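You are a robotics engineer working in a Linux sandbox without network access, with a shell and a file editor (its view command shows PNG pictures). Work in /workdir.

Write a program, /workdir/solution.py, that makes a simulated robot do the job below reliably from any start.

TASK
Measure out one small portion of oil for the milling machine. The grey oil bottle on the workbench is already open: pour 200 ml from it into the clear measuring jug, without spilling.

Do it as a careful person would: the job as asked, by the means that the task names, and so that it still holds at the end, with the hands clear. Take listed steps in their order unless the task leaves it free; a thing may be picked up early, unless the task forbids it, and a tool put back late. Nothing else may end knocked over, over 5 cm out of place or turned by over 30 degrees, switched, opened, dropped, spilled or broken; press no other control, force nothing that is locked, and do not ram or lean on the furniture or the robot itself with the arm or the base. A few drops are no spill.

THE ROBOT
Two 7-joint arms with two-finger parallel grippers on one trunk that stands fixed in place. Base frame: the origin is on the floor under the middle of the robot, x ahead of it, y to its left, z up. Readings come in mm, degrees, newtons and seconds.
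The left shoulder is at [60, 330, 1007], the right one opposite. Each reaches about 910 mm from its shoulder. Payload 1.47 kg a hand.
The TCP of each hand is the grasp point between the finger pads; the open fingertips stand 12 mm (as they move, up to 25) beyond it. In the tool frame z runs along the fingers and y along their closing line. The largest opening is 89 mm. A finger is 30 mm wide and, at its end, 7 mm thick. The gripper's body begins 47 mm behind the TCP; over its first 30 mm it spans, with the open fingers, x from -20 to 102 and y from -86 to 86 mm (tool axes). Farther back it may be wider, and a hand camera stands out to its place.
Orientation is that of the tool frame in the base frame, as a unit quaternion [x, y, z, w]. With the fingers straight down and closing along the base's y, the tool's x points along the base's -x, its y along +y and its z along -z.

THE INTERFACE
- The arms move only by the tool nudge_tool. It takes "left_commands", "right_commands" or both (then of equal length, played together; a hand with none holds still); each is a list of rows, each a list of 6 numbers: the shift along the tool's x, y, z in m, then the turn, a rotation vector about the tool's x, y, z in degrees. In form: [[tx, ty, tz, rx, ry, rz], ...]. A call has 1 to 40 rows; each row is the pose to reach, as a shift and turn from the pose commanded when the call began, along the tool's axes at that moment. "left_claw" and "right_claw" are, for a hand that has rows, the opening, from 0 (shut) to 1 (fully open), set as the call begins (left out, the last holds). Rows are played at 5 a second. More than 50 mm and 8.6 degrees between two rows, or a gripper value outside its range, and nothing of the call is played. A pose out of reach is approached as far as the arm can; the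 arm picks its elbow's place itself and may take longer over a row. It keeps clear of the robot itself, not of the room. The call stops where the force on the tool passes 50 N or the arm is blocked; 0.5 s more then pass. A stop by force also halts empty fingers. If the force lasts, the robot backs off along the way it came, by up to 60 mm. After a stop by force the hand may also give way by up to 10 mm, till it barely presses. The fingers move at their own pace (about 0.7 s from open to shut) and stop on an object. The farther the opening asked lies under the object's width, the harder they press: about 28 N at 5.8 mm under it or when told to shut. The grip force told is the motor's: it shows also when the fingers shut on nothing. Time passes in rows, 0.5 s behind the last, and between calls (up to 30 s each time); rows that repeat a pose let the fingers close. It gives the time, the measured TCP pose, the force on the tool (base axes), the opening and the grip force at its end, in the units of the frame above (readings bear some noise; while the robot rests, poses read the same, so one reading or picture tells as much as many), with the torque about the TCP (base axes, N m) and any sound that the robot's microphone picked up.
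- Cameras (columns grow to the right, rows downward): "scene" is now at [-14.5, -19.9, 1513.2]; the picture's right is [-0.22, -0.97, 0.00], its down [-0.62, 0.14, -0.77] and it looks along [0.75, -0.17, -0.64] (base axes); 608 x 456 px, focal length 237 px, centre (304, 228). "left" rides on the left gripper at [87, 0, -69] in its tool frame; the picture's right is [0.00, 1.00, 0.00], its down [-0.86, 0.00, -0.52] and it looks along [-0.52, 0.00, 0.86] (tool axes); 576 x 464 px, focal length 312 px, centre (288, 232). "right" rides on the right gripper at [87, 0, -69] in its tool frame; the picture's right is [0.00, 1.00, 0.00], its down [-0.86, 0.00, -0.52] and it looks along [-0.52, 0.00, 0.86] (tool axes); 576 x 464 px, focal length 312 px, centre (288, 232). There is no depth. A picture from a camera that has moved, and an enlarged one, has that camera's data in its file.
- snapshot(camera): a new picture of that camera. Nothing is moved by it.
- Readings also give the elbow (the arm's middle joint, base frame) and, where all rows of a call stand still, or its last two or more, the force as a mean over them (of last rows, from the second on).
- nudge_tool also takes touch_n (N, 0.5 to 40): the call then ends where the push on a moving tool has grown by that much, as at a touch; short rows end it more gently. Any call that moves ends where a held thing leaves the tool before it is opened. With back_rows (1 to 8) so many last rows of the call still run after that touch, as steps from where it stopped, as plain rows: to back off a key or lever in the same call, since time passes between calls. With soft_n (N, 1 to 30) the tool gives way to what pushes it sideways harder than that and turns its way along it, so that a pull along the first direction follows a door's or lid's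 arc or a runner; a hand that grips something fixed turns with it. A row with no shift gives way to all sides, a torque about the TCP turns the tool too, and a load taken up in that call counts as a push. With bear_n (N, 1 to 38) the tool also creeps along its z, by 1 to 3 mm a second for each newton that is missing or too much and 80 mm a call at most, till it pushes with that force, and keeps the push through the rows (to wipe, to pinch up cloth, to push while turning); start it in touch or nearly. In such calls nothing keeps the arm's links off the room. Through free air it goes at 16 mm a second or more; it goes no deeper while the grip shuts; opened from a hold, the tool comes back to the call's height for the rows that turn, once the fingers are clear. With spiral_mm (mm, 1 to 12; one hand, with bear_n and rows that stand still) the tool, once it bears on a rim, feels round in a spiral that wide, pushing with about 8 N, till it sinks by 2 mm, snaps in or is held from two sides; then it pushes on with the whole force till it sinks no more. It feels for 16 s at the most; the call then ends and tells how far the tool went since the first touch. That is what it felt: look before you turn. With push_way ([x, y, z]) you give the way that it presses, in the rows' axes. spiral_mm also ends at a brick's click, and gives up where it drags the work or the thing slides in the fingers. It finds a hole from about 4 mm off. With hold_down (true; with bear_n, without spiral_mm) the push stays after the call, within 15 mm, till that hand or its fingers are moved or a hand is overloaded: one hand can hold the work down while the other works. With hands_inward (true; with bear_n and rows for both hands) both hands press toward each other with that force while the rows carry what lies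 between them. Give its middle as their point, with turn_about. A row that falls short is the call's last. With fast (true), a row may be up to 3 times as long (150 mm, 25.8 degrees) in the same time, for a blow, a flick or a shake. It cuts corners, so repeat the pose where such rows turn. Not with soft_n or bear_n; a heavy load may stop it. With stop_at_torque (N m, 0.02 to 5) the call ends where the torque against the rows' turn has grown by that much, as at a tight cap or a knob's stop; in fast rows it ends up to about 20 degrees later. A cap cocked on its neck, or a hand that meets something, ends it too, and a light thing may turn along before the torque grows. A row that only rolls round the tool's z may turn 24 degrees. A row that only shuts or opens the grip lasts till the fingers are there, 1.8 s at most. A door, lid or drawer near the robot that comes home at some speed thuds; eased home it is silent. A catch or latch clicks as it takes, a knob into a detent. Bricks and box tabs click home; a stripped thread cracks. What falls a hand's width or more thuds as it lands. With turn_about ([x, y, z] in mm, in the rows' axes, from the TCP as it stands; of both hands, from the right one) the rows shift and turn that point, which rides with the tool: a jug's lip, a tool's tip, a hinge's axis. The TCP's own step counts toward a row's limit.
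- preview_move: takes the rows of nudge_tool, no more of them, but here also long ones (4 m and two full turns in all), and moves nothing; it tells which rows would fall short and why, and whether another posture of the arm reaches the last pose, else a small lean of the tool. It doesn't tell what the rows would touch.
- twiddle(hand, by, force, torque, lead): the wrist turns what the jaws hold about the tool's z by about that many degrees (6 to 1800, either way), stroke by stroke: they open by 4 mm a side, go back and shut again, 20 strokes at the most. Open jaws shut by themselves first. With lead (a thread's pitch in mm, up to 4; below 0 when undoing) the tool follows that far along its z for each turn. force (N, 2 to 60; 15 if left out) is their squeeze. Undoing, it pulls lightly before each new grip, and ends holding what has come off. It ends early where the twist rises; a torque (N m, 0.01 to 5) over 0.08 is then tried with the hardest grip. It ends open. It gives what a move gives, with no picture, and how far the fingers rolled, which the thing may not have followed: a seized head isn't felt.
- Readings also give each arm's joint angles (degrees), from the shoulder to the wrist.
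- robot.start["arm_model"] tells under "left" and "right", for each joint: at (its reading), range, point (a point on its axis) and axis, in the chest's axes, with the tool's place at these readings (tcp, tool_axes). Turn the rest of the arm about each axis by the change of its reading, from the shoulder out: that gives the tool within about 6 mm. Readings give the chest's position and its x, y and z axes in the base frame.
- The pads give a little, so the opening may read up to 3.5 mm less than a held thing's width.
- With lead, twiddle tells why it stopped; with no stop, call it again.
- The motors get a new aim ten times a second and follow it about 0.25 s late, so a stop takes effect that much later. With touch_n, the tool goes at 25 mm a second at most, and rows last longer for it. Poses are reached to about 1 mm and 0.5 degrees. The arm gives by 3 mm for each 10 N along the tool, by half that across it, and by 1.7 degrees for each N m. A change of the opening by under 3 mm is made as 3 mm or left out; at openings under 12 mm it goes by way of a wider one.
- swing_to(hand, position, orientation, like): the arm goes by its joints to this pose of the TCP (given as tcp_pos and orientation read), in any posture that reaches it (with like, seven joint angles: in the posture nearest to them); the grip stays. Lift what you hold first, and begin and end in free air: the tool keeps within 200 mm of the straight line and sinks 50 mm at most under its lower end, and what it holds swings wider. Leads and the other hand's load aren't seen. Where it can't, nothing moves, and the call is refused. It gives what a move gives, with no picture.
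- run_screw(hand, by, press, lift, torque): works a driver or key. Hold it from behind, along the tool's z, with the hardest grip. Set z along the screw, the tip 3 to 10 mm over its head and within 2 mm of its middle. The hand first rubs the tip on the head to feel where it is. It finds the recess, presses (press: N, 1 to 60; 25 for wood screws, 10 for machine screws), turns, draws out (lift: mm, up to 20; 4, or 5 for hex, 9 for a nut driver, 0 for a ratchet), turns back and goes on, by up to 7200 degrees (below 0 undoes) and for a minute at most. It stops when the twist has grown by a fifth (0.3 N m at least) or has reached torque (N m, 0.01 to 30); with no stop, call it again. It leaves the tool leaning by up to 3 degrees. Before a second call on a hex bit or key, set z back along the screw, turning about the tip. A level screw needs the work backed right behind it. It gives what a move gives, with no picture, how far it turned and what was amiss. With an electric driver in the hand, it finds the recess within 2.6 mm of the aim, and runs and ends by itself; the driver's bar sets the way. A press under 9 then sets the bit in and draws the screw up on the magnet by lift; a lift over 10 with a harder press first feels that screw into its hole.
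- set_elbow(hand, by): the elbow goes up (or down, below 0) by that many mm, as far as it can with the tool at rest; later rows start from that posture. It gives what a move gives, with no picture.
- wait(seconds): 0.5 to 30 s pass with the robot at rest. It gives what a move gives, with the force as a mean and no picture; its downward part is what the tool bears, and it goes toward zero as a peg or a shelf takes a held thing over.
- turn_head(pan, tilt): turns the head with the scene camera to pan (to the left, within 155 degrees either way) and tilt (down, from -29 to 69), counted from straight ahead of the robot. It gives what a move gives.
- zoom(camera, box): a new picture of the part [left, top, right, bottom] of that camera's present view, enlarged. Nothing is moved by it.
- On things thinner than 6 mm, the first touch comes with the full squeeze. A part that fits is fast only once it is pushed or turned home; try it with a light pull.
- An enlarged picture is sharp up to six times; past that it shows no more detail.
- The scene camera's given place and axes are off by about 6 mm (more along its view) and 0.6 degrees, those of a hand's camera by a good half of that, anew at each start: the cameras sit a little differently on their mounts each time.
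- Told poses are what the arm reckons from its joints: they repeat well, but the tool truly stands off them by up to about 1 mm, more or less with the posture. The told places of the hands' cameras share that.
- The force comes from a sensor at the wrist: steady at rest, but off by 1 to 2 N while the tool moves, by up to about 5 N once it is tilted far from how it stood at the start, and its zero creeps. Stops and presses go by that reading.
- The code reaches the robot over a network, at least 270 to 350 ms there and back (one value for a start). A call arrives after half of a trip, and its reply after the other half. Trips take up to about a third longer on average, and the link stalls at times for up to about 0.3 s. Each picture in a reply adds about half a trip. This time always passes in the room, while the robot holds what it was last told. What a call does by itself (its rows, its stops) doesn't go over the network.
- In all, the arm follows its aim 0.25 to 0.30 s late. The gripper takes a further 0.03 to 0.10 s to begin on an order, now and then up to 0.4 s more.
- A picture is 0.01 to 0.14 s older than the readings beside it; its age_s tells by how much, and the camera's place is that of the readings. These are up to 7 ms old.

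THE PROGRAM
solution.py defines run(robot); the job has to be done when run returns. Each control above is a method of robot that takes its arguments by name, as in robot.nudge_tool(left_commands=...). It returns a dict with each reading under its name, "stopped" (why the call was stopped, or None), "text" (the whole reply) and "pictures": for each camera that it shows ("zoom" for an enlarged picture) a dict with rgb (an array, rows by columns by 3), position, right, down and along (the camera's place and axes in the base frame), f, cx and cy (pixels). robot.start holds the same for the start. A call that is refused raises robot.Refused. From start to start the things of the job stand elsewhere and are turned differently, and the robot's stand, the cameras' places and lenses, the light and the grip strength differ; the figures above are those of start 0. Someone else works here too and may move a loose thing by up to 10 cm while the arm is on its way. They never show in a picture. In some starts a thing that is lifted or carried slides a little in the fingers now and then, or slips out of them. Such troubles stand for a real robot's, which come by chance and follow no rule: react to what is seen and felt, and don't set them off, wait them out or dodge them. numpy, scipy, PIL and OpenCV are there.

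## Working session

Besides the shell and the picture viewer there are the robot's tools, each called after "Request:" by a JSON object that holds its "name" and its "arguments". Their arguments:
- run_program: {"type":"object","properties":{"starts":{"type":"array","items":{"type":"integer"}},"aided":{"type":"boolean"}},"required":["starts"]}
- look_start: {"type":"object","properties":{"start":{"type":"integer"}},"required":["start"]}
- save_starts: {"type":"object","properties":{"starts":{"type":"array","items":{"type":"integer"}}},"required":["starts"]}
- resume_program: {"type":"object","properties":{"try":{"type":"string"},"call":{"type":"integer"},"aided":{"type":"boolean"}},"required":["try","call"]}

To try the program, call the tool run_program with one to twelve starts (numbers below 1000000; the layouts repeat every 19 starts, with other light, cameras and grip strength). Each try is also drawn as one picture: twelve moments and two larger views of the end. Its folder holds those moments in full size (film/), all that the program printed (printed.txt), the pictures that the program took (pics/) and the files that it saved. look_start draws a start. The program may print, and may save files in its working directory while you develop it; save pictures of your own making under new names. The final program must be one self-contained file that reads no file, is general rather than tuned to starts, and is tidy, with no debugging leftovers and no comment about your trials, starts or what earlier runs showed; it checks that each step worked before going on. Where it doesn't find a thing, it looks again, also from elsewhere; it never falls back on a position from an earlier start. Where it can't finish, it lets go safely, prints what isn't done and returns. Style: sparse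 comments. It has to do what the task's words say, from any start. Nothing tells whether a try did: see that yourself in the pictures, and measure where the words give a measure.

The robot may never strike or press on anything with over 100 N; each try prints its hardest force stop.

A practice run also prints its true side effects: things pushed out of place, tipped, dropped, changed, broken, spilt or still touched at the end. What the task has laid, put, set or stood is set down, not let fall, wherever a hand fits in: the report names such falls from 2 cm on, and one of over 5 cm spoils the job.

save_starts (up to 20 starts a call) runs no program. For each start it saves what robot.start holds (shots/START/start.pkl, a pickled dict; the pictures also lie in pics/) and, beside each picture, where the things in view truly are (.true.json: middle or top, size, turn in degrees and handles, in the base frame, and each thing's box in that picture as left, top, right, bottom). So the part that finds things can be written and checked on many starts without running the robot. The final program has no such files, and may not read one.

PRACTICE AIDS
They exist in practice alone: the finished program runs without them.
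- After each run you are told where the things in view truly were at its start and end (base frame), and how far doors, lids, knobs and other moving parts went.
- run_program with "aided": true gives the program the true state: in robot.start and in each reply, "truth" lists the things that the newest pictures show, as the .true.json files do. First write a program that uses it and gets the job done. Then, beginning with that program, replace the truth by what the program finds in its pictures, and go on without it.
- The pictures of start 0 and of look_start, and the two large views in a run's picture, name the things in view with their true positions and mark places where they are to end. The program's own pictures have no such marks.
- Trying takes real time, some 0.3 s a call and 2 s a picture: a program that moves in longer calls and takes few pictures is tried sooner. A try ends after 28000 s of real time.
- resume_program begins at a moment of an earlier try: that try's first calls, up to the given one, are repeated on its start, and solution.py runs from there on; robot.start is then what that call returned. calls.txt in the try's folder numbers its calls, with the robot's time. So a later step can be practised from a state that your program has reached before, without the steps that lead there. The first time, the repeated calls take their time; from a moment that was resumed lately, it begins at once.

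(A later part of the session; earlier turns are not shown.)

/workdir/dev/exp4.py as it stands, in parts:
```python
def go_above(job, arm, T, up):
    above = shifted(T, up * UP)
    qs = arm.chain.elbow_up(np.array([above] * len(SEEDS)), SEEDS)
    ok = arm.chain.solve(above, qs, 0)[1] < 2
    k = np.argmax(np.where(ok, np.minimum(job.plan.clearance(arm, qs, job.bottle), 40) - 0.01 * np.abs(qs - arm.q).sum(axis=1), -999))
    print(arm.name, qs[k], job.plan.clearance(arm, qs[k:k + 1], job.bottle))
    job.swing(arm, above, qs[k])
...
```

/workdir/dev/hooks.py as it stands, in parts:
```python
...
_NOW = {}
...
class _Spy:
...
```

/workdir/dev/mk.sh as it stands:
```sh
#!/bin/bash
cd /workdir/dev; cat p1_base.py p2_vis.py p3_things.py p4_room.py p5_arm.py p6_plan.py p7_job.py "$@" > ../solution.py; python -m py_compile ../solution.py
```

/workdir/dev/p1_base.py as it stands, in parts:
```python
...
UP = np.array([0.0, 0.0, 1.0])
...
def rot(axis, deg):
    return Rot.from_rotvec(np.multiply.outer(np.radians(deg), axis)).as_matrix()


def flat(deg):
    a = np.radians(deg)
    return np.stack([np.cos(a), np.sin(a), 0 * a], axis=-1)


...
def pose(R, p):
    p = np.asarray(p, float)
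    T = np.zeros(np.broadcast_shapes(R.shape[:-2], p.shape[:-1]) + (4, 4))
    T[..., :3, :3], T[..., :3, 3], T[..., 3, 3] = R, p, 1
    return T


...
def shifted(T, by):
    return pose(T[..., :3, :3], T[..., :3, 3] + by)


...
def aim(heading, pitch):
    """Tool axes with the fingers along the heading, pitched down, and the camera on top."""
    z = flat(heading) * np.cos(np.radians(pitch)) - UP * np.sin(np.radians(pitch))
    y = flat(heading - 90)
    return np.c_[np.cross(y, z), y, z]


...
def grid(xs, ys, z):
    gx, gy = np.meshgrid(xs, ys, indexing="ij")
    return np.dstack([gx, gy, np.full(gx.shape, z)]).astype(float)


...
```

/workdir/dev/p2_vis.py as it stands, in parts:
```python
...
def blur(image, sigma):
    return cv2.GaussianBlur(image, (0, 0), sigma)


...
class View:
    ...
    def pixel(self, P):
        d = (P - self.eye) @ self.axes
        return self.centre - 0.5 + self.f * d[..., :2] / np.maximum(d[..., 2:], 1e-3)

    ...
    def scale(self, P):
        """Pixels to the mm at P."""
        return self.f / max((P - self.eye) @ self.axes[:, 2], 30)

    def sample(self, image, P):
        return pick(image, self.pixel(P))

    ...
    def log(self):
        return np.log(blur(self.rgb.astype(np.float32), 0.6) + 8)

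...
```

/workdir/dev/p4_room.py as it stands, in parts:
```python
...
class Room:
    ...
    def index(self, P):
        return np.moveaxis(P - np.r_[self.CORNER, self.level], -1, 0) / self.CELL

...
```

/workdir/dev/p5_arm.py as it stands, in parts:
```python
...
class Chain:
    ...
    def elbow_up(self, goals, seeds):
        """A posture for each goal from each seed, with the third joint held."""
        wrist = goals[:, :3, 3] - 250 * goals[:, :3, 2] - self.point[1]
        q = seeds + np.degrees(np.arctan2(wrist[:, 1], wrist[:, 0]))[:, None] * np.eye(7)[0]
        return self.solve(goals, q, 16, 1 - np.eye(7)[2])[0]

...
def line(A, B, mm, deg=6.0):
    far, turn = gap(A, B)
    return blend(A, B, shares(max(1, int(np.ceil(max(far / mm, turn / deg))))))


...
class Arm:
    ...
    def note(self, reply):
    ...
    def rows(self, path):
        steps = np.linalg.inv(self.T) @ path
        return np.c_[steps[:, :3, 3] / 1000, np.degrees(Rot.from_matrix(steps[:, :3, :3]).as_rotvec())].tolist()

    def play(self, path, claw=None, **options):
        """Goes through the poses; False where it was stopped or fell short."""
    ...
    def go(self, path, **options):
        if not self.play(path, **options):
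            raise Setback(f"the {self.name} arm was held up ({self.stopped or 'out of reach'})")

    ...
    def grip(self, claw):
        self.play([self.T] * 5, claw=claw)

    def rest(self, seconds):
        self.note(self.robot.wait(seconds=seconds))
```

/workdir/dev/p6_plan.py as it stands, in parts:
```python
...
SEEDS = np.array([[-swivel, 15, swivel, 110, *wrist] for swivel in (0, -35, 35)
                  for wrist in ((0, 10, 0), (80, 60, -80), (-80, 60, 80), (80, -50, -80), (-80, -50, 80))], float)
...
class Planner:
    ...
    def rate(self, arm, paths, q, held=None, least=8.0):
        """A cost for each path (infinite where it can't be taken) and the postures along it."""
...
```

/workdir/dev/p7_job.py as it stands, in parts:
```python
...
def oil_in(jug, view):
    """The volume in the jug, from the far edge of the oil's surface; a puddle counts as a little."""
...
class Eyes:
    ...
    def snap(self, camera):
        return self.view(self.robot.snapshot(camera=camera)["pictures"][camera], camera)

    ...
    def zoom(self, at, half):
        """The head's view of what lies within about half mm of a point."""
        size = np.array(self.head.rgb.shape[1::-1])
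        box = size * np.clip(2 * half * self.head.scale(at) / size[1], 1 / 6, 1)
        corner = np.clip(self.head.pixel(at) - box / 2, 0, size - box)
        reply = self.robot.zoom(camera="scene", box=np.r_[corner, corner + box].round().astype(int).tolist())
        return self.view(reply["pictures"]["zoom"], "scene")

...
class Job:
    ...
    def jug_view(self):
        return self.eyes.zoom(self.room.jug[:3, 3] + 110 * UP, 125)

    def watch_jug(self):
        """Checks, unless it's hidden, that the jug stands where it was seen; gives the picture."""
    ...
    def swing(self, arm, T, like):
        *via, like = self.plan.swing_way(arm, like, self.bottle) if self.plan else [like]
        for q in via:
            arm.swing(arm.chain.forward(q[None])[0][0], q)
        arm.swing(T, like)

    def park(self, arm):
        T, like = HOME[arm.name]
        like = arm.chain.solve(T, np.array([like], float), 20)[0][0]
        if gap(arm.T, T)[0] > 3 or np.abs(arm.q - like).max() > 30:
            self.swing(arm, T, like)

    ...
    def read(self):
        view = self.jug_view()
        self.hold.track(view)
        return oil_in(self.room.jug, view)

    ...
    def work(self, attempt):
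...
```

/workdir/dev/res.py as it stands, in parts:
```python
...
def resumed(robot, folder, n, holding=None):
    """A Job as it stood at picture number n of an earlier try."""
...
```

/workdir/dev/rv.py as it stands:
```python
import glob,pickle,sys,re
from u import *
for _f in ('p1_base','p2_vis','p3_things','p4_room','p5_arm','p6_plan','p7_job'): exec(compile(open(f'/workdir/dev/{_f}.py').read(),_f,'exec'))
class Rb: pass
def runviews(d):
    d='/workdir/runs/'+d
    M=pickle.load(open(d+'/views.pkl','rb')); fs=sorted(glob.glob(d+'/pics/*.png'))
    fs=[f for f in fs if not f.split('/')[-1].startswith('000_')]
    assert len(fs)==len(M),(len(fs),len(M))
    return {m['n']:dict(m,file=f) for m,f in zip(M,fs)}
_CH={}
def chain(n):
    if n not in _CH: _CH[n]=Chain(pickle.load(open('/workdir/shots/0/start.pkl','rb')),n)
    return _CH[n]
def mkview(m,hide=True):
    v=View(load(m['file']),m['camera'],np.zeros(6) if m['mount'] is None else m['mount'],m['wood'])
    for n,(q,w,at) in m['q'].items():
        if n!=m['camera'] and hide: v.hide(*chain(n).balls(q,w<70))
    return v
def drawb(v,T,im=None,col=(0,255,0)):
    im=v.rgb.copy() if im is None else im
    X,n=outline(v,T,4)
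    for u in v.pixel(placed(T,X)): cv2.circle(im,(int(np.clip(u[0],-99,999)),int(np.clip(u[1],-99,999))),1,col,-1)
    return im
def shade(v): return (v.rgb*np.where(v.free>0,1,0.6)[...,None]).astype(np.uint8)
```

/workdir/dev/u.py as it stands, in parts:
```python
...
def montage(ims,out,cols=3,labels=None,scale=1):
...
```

```bash
cd /workdir/dev; ls ../runs/010_start10/pics | tail -8; ls ../runs/010_start10/film; python - <<'E'
from rv import *
ims=[]
for run in ('010_start10','011_start9'):
    V=runviews(run); zs=[m for m in V.values() if m['camera']=='scene' and m['f']>500 and m['jug'] is not None]
    first=[m for m in V.values() if m['camera']=='scene' and m['f']>700][0]
    J=zs[-1]['jug']
    cand=[m for m in zs if m['held'] is None and m['f']>700]
    for m,JJ in ((first,zs[0]['jug']),(cand[-1],J)):
        v=mkview(m,False); u=v.pixel(JJ[:3,3]+[0,40,5]); s=v.scale(JJ[:3,3])*90
        im=cv2.getRectSubPix(v.rgb,(int(2*s),int(2*s)),(float(u[0]),float(u[1])))
        ims.append(np.clip(cv2.resize(im,(640,640),interpolation=cv2.INTER_CUBIC)*1.6,0,255).astype(np.uint8)); print(m['file'])
montage(ims,'/tmp/m.png',cols=2)
E
```

```text
117_zoom.json
117_zoom.png
123_left.json
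123_left.png
125_zoom.json
125_zoom.png
127_zoom.json
127_zoom.png
00_0s.png
01_13s.png
02_21s.png
03_35s.png
04_47s.png
05_58s.png
06_76s.png
07_87s.png
08_100s.png
09_115s.png
10_127s.png
11_139s.png
/workdir/runs/010_start10/pics/022_zoom.png
/workdir/runs/010_start10/pics/127_zoom.png
/workdir/runs/011_start9/pics/022_zoom.png
/workdir/runs/011_start9/pics/146_zoom.png
```

View /tmp/m.png

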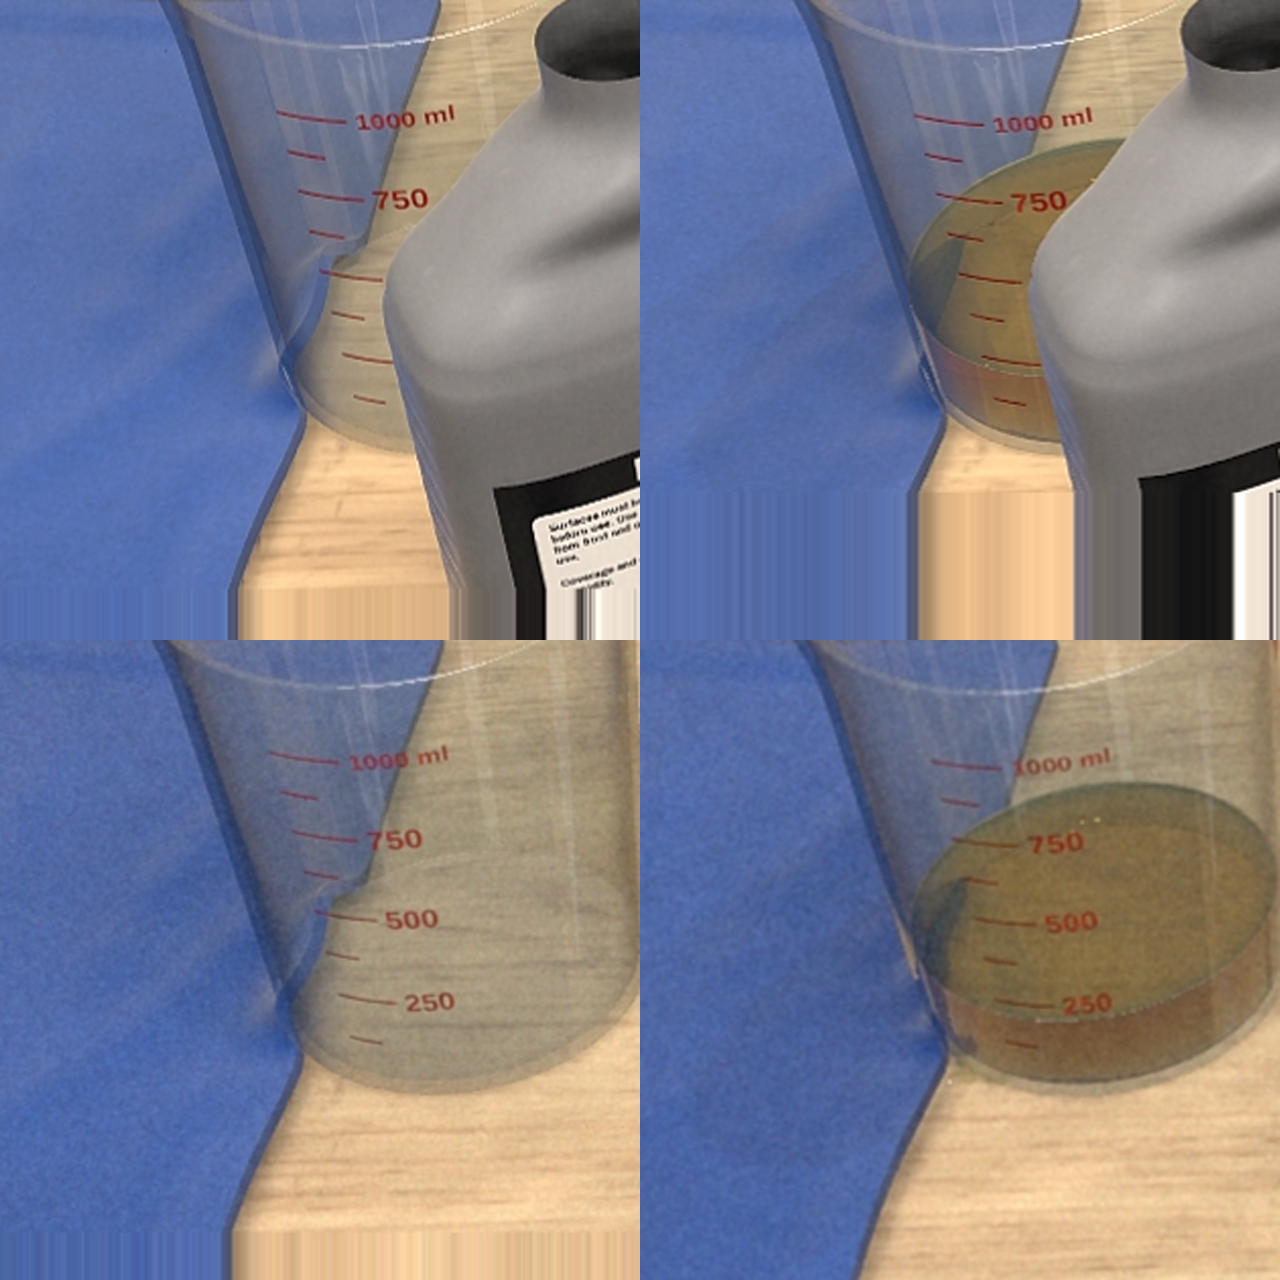

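```bash
cd /workdir/dev; python - <<'E'
from rv import *
ims=[];lab=[]
for run in ['010_start%d'%k for k in (6,7,9,12,13,14,15,16)]+['011_start10','011_start7']:
    V=runviews(run); zs=[m for m in V.values() if m['camera']=='scene' and m['f']>500 and m['jug'] is not None]
    first=[m for m in V.values() if m['camera']=='scene' and m['f']>700][0]
    J=zs[-1]['jug']
    cand=[m for m in zs if m['held'] is None and m['f']>700 and m['n']>60] or zs
    P=grid(np.arange(100,-100,-0.6),np.arange(140,-20,-0.6),0)+J[:3,3]
    first['mount']=cand[-1]['mount']
    a,b=[mkview(m,False) for m in (first,cand[-1])]
    A,B=[blur(v.sample(v.rgb,P).astype(np.float32),2)+5 for v in (a,b)]
    r=np.log(B/A).mean(axis=2); r-=np.median(r)
    ims.append(np.hstack([np.clip(B*1.6,0,255).astype(np.uint8),np.dstack([np.clip(128+500*r,0,255).astype(np.uint8)]*3)])); lab.append(run)
montage(ims,'/tmp/m.png',cols=3,labels=lab)
E
```

```text
(no output)
```

View /tmp/m.png

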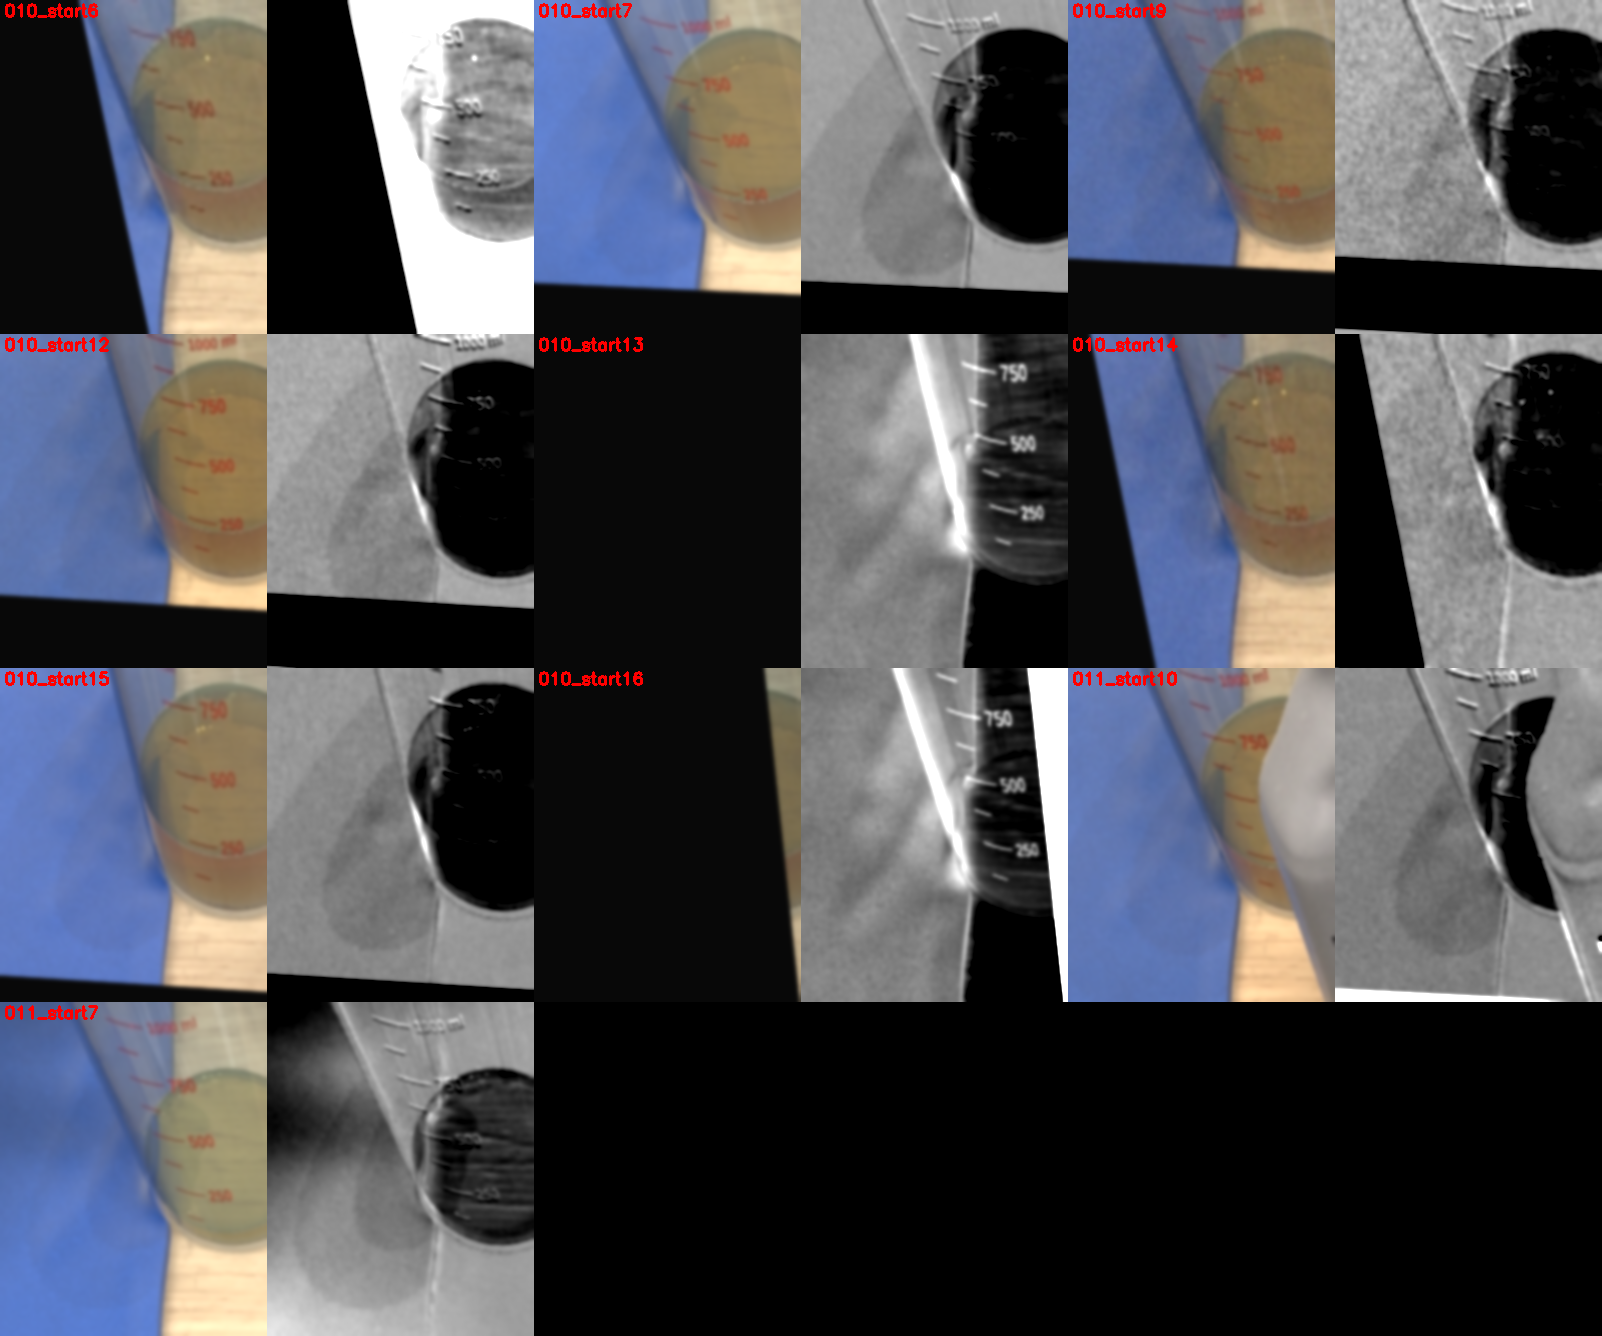

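```bash
cd /workdir/dev; python - <<'E'
from rv import *
ims=[];lab=[]
for run in ['010_start15','011_start7']:
    V=runviews(run); zs=[m for m in V.values() if m['camera']=='scene' and m['f']>500 and m['jug'] is not None]
    seq=[m for m in zs if m['tilt']>60]
    J=seq[-1]['jug']
    P=grid(np.arange(70,-110,-0.9),np.arange(170,0,-0.9),0)+J[:3,3]
    a=mkview(seq[0],False); A=blur(a.sample(a.rgb,P).astype(np.float32),1.5)+5
    if run=='011_start7': seq=seq+[list(V.values())[-2]]
    for m in seq[2:]:
        b=mkview(m,False); B=blur(b.sample(b.rgb,P).astype(np.float32),1.5)+5
        r=np.log(B/A).mean(axis=2); r-=np.median(r[20:150,:60])
        ims.append(np.clip(140+700*r,0,255).astype(np.uint8)); lab.append('%.0fs %.0fml'%(m['time'],oil_in(J,b)))
montage(ims,'/tmp/m.png',cols=8,labels=lab)
E
```

```text
(no output)
```

View /tmp/m.png

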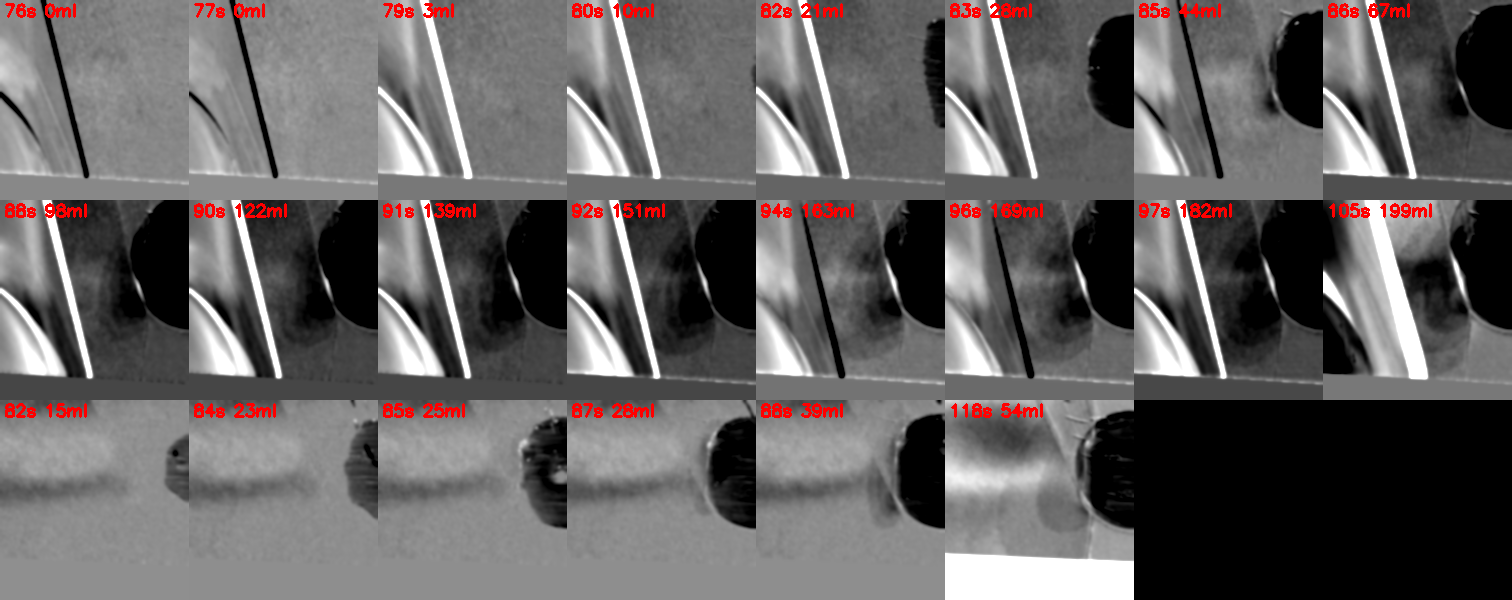

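```bash
cd /workdir/dev; tail -2 ../runs/018_start1/calls.txt; cat > exp9.py <<'E'
def run(robot):
    robot = _Spy(robot)
    job = resumed(robot, "011_start1", 20, None)
    L, Rr = job.arms["left"], job.arms["right"]
    J = job.room.jug
    T = pose(aim(8, 15), J[:3, 3] + 64 * J[:3, 2] - 97 * J[:3, 1] + 2 * flat(8))
    Rr.play(line(Rr.T, shifted(T, [0, -14, 8]), 6))
    L.play(line(L.T, shifted(L.T, 140 * UP), 20)); L.grip(1)
    Rr.play(line(Rr.T, shifted(T, [0, -5, 8]), 6))
    Rr.play(line(Rr.T, shifted(T, [0, -5, -8]), 0.8), touch_n=2.5)
    Rr.grip(0.4)
    Rr.play(line(Rr.T, shifted(Rr.T, -70 * T[:3, 2]), 12))
    Rr.play(line(Rr.T, shifted(Rr.T, 120 * UP), 25)); Rr.grip(1)
    job.park(Rr)
    job.swing(L, pose(aim(0, 60), J[:3, 3] + [0, 0, 260]), L.q)
    job.eyes.snap("left")
    job.origin = None
    job.work(0)
    print(job.poured)
E
./mk.sh hooks.py res.py exp9.py
```

```text
83 115.7 s wait
84 116.0 s zoom
```

Request:
{"name": "resume_program", "arguments": {"try": "018_start1", "call": 84, "aided": true}}

```text
start 1: the program ran to its end; ended at 280 s after 118 calls; force stops 0; side effects: spilled 7 ml, which were soaked up; picture: runs/022_start1/film.png
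truly, at the start (base frame, mm): way oil bottle middle [561.0, -144.0, 991.0], turned -43.0 degrees; measuring jug middle [698.0, 104.0, 954.0], turned -91.0 degrees
truly, at the end (base frame, mm): way oil bottle middle [562.0, -145.0, 991.0], turned -44.0 degrees; measuring jug middle [699.0, 86.0, 953.0], turned -89.0 degrees; deburring stone middle [610.0, -490.0, 892.0], turned 0.0 degrees; job card middle [600.0, -300.0, 881.0], turned -90.0 degrees; microfibre cloth middle [706.0, 276.0, 884.0], its own corners [[543.0, 442.0, 884.0], [549.0, 119.0, 883.0], [844.0, 111.0, 883.0], [865.0, 433.0, 883.0]], 96% lying open
truly, parts that move: left workbench drawer slides from 0 (shut) to 465 (open) mm: 0 at the start, 0 to 0 on the way, 0 at the end; spray bottle trigger turns from 0 (shut) to 20 (open) degrees: -0 at the start, -0 to -0 on the way, -0 at the end; spray button slides from 0 (shut) to 4 (open) mm: -0 at the start, -0 to -0 on the way, -0 at the end
187.08024184652575
```

```bash
cd /workdir/dev; cat > exp10.py <<'E'
def run(robot):
    robot = _Spy(robot)
    job = resumed(robot, "011_start1", 20, None)
    L = job.arms["left"]
    J = job.room.jug
    P = J[:3, 3] + [0, 42, 6]
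    def look(T):
        v = job.eyes.snap("left"); u = v.pixel(P); h = 60 * v.scale(P)
        robot.zoom(camera="left", box=np.r_[u - [1.25 * h, h], u + [1.25 * h, h]].round().astype(int).tolist())
    T = pose(aim(0, 55), J[:3, 3] + [-25, -10, 185])
    qs = L.chain.elbow_up(np.array([T]), SEEDS[:1]); job.swing(L, shifted(T, 60 * UP), qs[0]); L.go(line(L.T, T, 20)); look(T)
    T = pose(aim(-5, 0), J[:3, 3] + [-150, 60, 65])
    L.go(line(L.T, shifted(T, 150 * UP), 25)); print(job.plan.rate(L, line(L.T, T, 25)[None], L.q)[0]); L.go(line(L.T, T, 25)); look(T)
E
./mk.sh hooks.py res.py exp10.py
```

```text
(no output)
```

Request:
{"name": "resume_program", "arguments": {"try": "011_start1", "call": 19}}

```text
start 1: the program ran to its end; ended at 40 s after 9 calls; force stops 0; side effects: none; picture: runs/023_start1/film.png
truly, at the start (base frame, mm): way oil bottle middle [561.0, -144.0, 991.0], turned -43.0 degrees; measuring jug middle [698.0, 104.0, 954.0], turned -91.0 degrees
truly, at the end (base frame, mm): way oil bottle middle [561.0, -144.0, 991.0], turned -43.0 degrees; measuring jug middle [698.0, 104.0, 954.0], turned -91.0 degrees; microfibre cloth middle [700.0, 319.0, 883.0], its own corners [[536.0, 488.0, 884.0], [534.0, 165.0, 883.0], [854.0, 155.0, 883.0], [859.0, 479.0, 883.0]], 100% lying open; left workbench drawer middle [717.0, 29.0, 757.0], slid to 0.0 (shut 0.0, open 465.0); lid middle [850.0, 0.0, 891.0], turned -90.0 degrees; deburring stone middle [610.0, -490.0, 892.0], turned 0.0 degrees; job card middle [600.0, -300.0, 881.0], turned -90.0 degrees; oil spray can middle [800.0, -130.0, 964.0], turned -90.0 degrees; spray button middle [800.0, -130.0, 1051.0], slid to -0.0 (shut 0.0, open 4.0)
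truly, parts that move: spray button slides from 0 (shut) to 4 (open) mm: -0 at the start, -0 to -0 on the way, -0 at the end; left workbench drawer slides from 0 (shut) to 465 (open) mm: 0 at the start, 0 to 0 on the way, 0 at the end
[429.5]
```

```bash
cd /workdir/dev; python -c "
from u import *
import glob
fs=sorted(glob.glob('/workdir/runs/023_start1/pics/*.png'))[-4:]
print(fs)
montage(fs,'/tmp/m.png',cols=2,scale=1.4)
"
```

```text
['/workdir/runs/023_start1/pics/030_left.png', '/workdir/runs/023_start1/pics/031_zoom.png', '/workdir/runs/023_start1/pics/035_left.png', '/workdir/runs/023_start1/pics/036_zoom.png']
```

View /tmp/m.png

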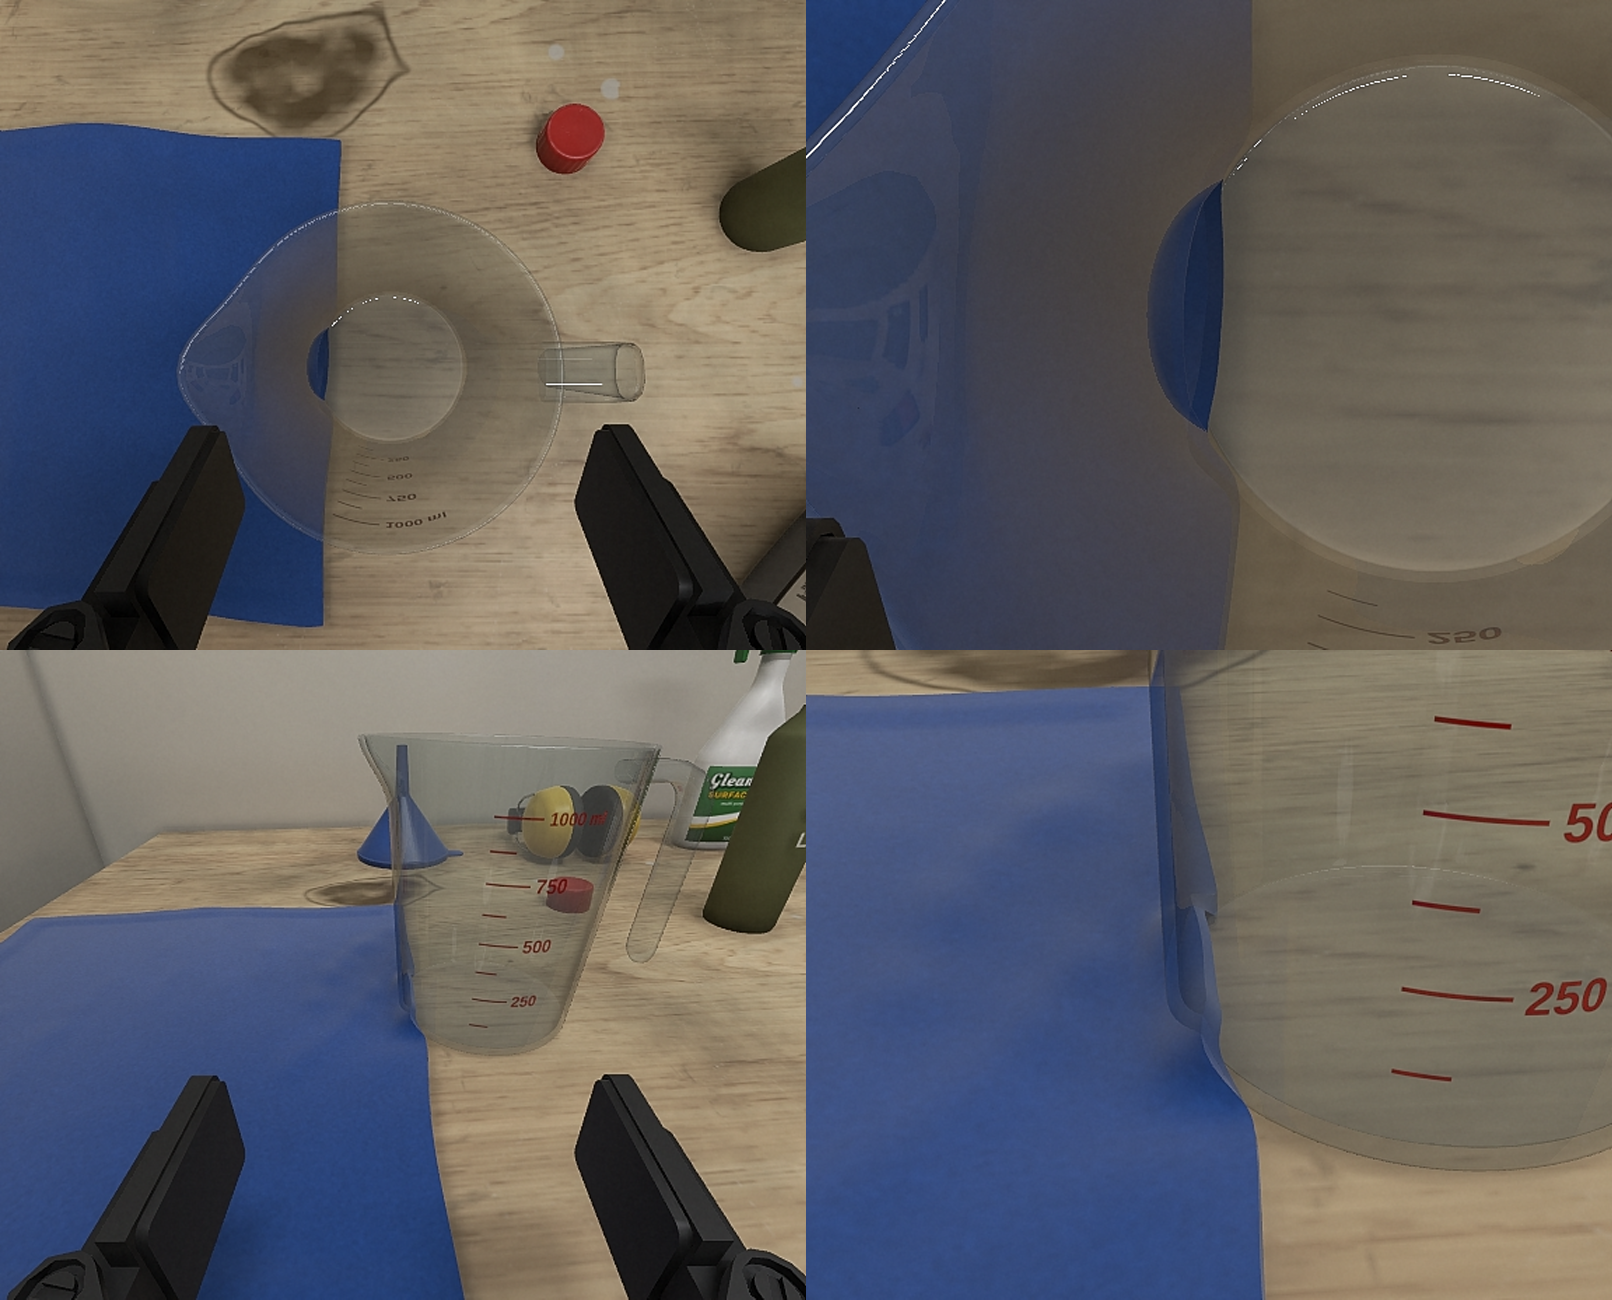

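```bash
cd /workdir/dev; cat > exp11.py <<'E'
def run(robot):
    robot = _Spy(robot)
    job = resumed(robot, "011_start1", 20, None)
    L, Rr = job.arms["left"], job.arms["right"]
    J = job.room.jug
    G = pose(aim(8, 15), [2, -97, 75]); Gi = np.linalg.inv(G)
    J0 = Rr.T @ Gi
    Rr.rest(1); f0 = Rr.force
    L.play([L.T] * 20, bear_n=20, hold_down=True, push_way=(-L.T[2, :3]).tolist())
    E = pose(np.eye(3), [0, 45, 8]); Ei = np.linalg.inv(E)
    back = 8.0
    for k in range(16):
        base = shifted(J0, [0, -back, 6 + 14 * (k % 4)])
        ph = np.arange(1, 25) / 24 * 2 * np.pi
        if k < 8: path = [base @ pose(rot(UP, 22 * np.sin(p)), [0, 0, 0]) @ G for p in ph]
        else: path = [shifted(base, [0, 7 * (1 - np.cos(2 * p)), 0]) @ E @ pose(rot([0, 1, 0], 16 * np.sin(p)), [0, 0, 0]) @ Ei @ G for p in ph]
        path = np.r_[line(Rr.T, base @ G, 10), path]
        Rr.note(robot.nudge_tool(right_commands=Rr.rows(path))); Rr.T = path[-1] if not Rr.stopped else Rr.at
        Rr.rest(0.6); job.eyes.zoom(J[:3, 3] + [0, 80, 40], 150)
        f = np.linalg.norm(Rr.force - f0)
        print(k, back, round(f, 1), _NOW["measuring jug"], _NOW["microfibre cloth"][0])
        back += 12 if f < 1.5 else 4 if f < 3.5 else -3 if f > 6 else 0
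E
./mk.sh hooks.py res.py exp11.py
```

```text
(no output)
```

Request:
{"name": "resume_program", "arguments": {"try": "020_start1", "call": 31, "aided": true}}

```text
start 1: the program ran to its end; ended at 117 s after 51 calls; force stops 1, the hardest at 54 N; side effects: jug tipped; jug was pushed out of place; jug is still touched; rag is still touched; picture: runs/024_start1/film.png
truly, at the start (base frame, mm): way oil bottle middle [561.0, -144.0, 991.0], turned -43.0 degrees; measuring jug middle [698.0, 104.0, 954.0], turned -91.0 degrees
truly, at the end (base frame, mm): way oil bottle middle [561.0, -144.0, 991.0], turned -43.0 degrees; measuring jug middle [688.0, 202.0, 1012.0], turned -65.0 degrees; microfibre cloth middle [698.0, 291.0, 891.0], its own corners [[549.0, 463.0, 884.0], [541.0, 140.0, 883.0], [816.0, 116.0, 886.0], [866.0, 436.0, 883.0]], 93% lying open; lid middle [850.0, 0.0, 891.0], turned -90.0 degrees; oil spray can middle [800.0, -130.0, 964.0], turned -90.0 degrees; left workbench drawer middle [717.0, 29.0, 757.0], slid to 0.0 (shut 0.0, open 465.0); funnel middle [1030.0, 130.0, 942.0], turned -90.0 degrees; ear defenders middle [1050.0, -70.0, 921.0], turned -90.0 degrees
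truly, parts that move: left workbench drawer slides from 0 (shut) to 465 (open) mm: 0 at the start, 0 to 0 on the way, 0 at the end
0 8.0 2.6 ([691.0, 210.0, 981.0], -54.0, 77) [698.0, 304.0, 885.0]
1 12.0 4.9 ([691.0, 208.0, 994.0], -54.0, 76) [698.0, 302.0, 887.0]
2 12.0 4.9 ([692.0, 208.0, 1000.0], -56.0, 76) [699.0, 301.0, 888.0]
3 12.0 5.3 ([692.0, 208.0, 1006.0], -57.0, 76) [699.0, 300.0, 889.0]
4 12.0 4.6 ([690.0, 206.0, 965.0], -41.0, 76) [697.0, 301.0, 883.0]
5 12.0 5.2 ([690.0, 206.0, 970.0], -41.0, 76) [697.0, 300.0, 884.0]
6 12.0 5.8 ([690.0, 205.0, 976.0], -43.0, 75) [697.0, 300.0, 884.0]
7 12.0 5.5 ([691.0, 204.0, 982.0], -44.0, 75) [697.0, 300.0, 885.0]
8 12.0 24.3 ([685.0, 205.0, 960.0], -47.0, 77) [695.0, 301.0, 883.0]
9 9.0 23.0 ([686.0, 205.0, 960.0], -47.0, 77) [695.0, 301.0, 883.0]
10 6.0 19.8 ([686.0, 205.0, 960.0], -48.0, 76) [695.0, 301.0, 883.0]
11 3.0 16.5 ([686.0, 204.0, 960.0], -48.0, 76) [695.0, 300.0, 883.0]
12 0.0 4.8 ([679.0, 209.0, 960.0], -47.0, 78) [695.0, 300.0, 883.0]
13 0.0 1.0 ([687.0, 215.0, 984.0], -64.0, 78) [697.0, 302.0, 885.0]
14 12.0 3.3 ([688.0, 206.0, 998.0], -65.0, 77) [699.0, 297.0, 888.0]
15 16.0 3.6 ([688.0, 202.0, 1012.0], -65.0, 77) [698.0, 291.0, 891.0]
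```

```bash
cd /workdir/dev; tail -1 ../runs/022_start1/calls.txt; python - <<'E'
s=open('exp4.py').read()
a=s.index("def run(robot)")
s=s[:a]+'''def run(robot):
    robot = _Spy(robot)
    job = resumed(robot, RUN, 999, None)
    L = job.arms["left"]
    job.watch_jug()
    J = job.room.jug
    print("reads", [oil_in(J, job.jug_view()) for _ in range(3)])
    T = pose(aim(-5, 0), J[:3, 3] + [-170, 0, 65])
    go_above(job, L, T, 150); L.go(line(L.T, T, 25))
    v = job.eyes.snap("left"); P = J[:3, 3] + [-50, 0, 30]; u = v.pixel(P); h = 45 * v.scale(P)
    robot.zoom(camera="left", box=np.r_[u - [1.25 * h, h], u + [1.25 * h, h]].round().astype(int).tolist())
    L.go(line(L.T, shifted(T, 150 * UP), 25))
    G = pose(aim(-5, 15), [2, -97, 75])
    T = J @ G
    before = shifted(T, -70 * T[:3, 2])
    L.go(line(L.T, shifted(before, 140 * UP), 25))
    L.grip(0.4)
    L.go(line(L.T, before, 20)); L.go(line(L.T, T, 10))
    L.grip(0)
    E = np.array([0, 48, 0.0]); E0 = J[:3, 3] + E
    def jp(th, back, extra=0):
        R = rot([1, 0, 0], -th)
        low = min(0, (R @ [0, 24, 143])[2])
        return pose(R, E0 + [0, -back, 25 - low + extra] - R @ E)
    L.play(line(L.T, jp(0, 0) @ G, 5))
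    L.play(np.array([jp(t, 0) for t in np.arange(5, 121, 5)]) @ G)
    L.rest(20); job.eyes.zoom(J[:3, 3] + [0, 100, 60], 170)
RUN = "022_start1"
'''
open('exp12.py','w').write(s)
E
./mk.sh hooks.py res.py exp12.py
```

```text
202 279.9 s zoom
```

Request:
{"name": "resume_program", "arguments": {"try": "022_start1", "call": 202}}

```text
start 1: the program ran to its end; ended at 332 s after 19 calls; force stops 0; side effects: jug tipped; spilled 88 ml or g; jug was pushed out of place; rag was pushed out of place; jug is still touched; something was spilt; picture: runs/025_start1/film.png
truly, at the start (base frame, mm): way oil bottle middle [561.0, -144.0, 991.0], turned -43.0 degrees; measuring jug middle [698.0, 104.0, 954.0], turned -91.0 degrees
truly, at the end (base frame, mm): way oil bottle middle [562.0, -145.0, 991.0], turned -44.0 degrees; measuring jug middle [715.0, 240.0, 1027.0], turned 92.0 degrees; microfibre cloth middle [714.0, 269.0, 914.0], its own corners [[542.0, 411.0, 884.0], [610.0, 101.0, 919.0], [772.0, 134.0, 910.0], [863.0, 426.0, 883.0]], 77% lying open; lid middle [850.0, 0.0, 891.0], turned -90.0 degrees; deburring stone middle [610.0, -490.0, 892.0], turned 0.0 degrees; job card middle [600.0, -300.0, 881.0], turned -90.0 degrees; funnel middle [1030.0, 130.0, 942.0], turned -90.0 degrees; left workbench drawer middle [717.0, 29.0, 757.0], slid to 0.0 (shut 0.0, open 465.0); spray button middle [800.0, -130.0, 1051.0], slid to -0.0 (shut 0.0, open 4.0); oil spray can middle [800.0, -130.0, 964.0], turned -90.0 degrees
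truly, parts that move: left workbench drawer slides from 0 (shut) to 465 (open) mm: 0 at the start, 0 to 0 on the way, 0 at the end; spray bottle trigger turns from 0 (shut) to 20 (open) degrees: -0 at the start, -0 to -0 on the way, -0 at the end; spray button slides from 0 (shut) to 4 (open) mm: -0 at the start, -0 to -0 on the way, -0 at the end
reads [np.float64(187.43545124247956), np.float64(187.87838586763283), np.float64(187.47914708842328)]
left [ 46.9   6.9   0.  144.6  45.6 -69.3 -19.9] [98.7]
```

```bash
cd /workdir/dev; python -c "
from u import *
import glob
fs=sorted(glob.glob('/workdir/runs/025_start1/pics/*.png'))[-4:]
print(fs)
montage(fs,'/tmp/m.png',cols=2,scale=1.5)
"
```

```text
['/workdir/runs/025_start1/pics/247_zoom.png', '/workdir/runs/025_start1/pics/250_left.png', '/workdir/runs/025_start1/pics/251_zoom.png', '/workdir/runs/025_start1/pics/263_zoom.png']
```

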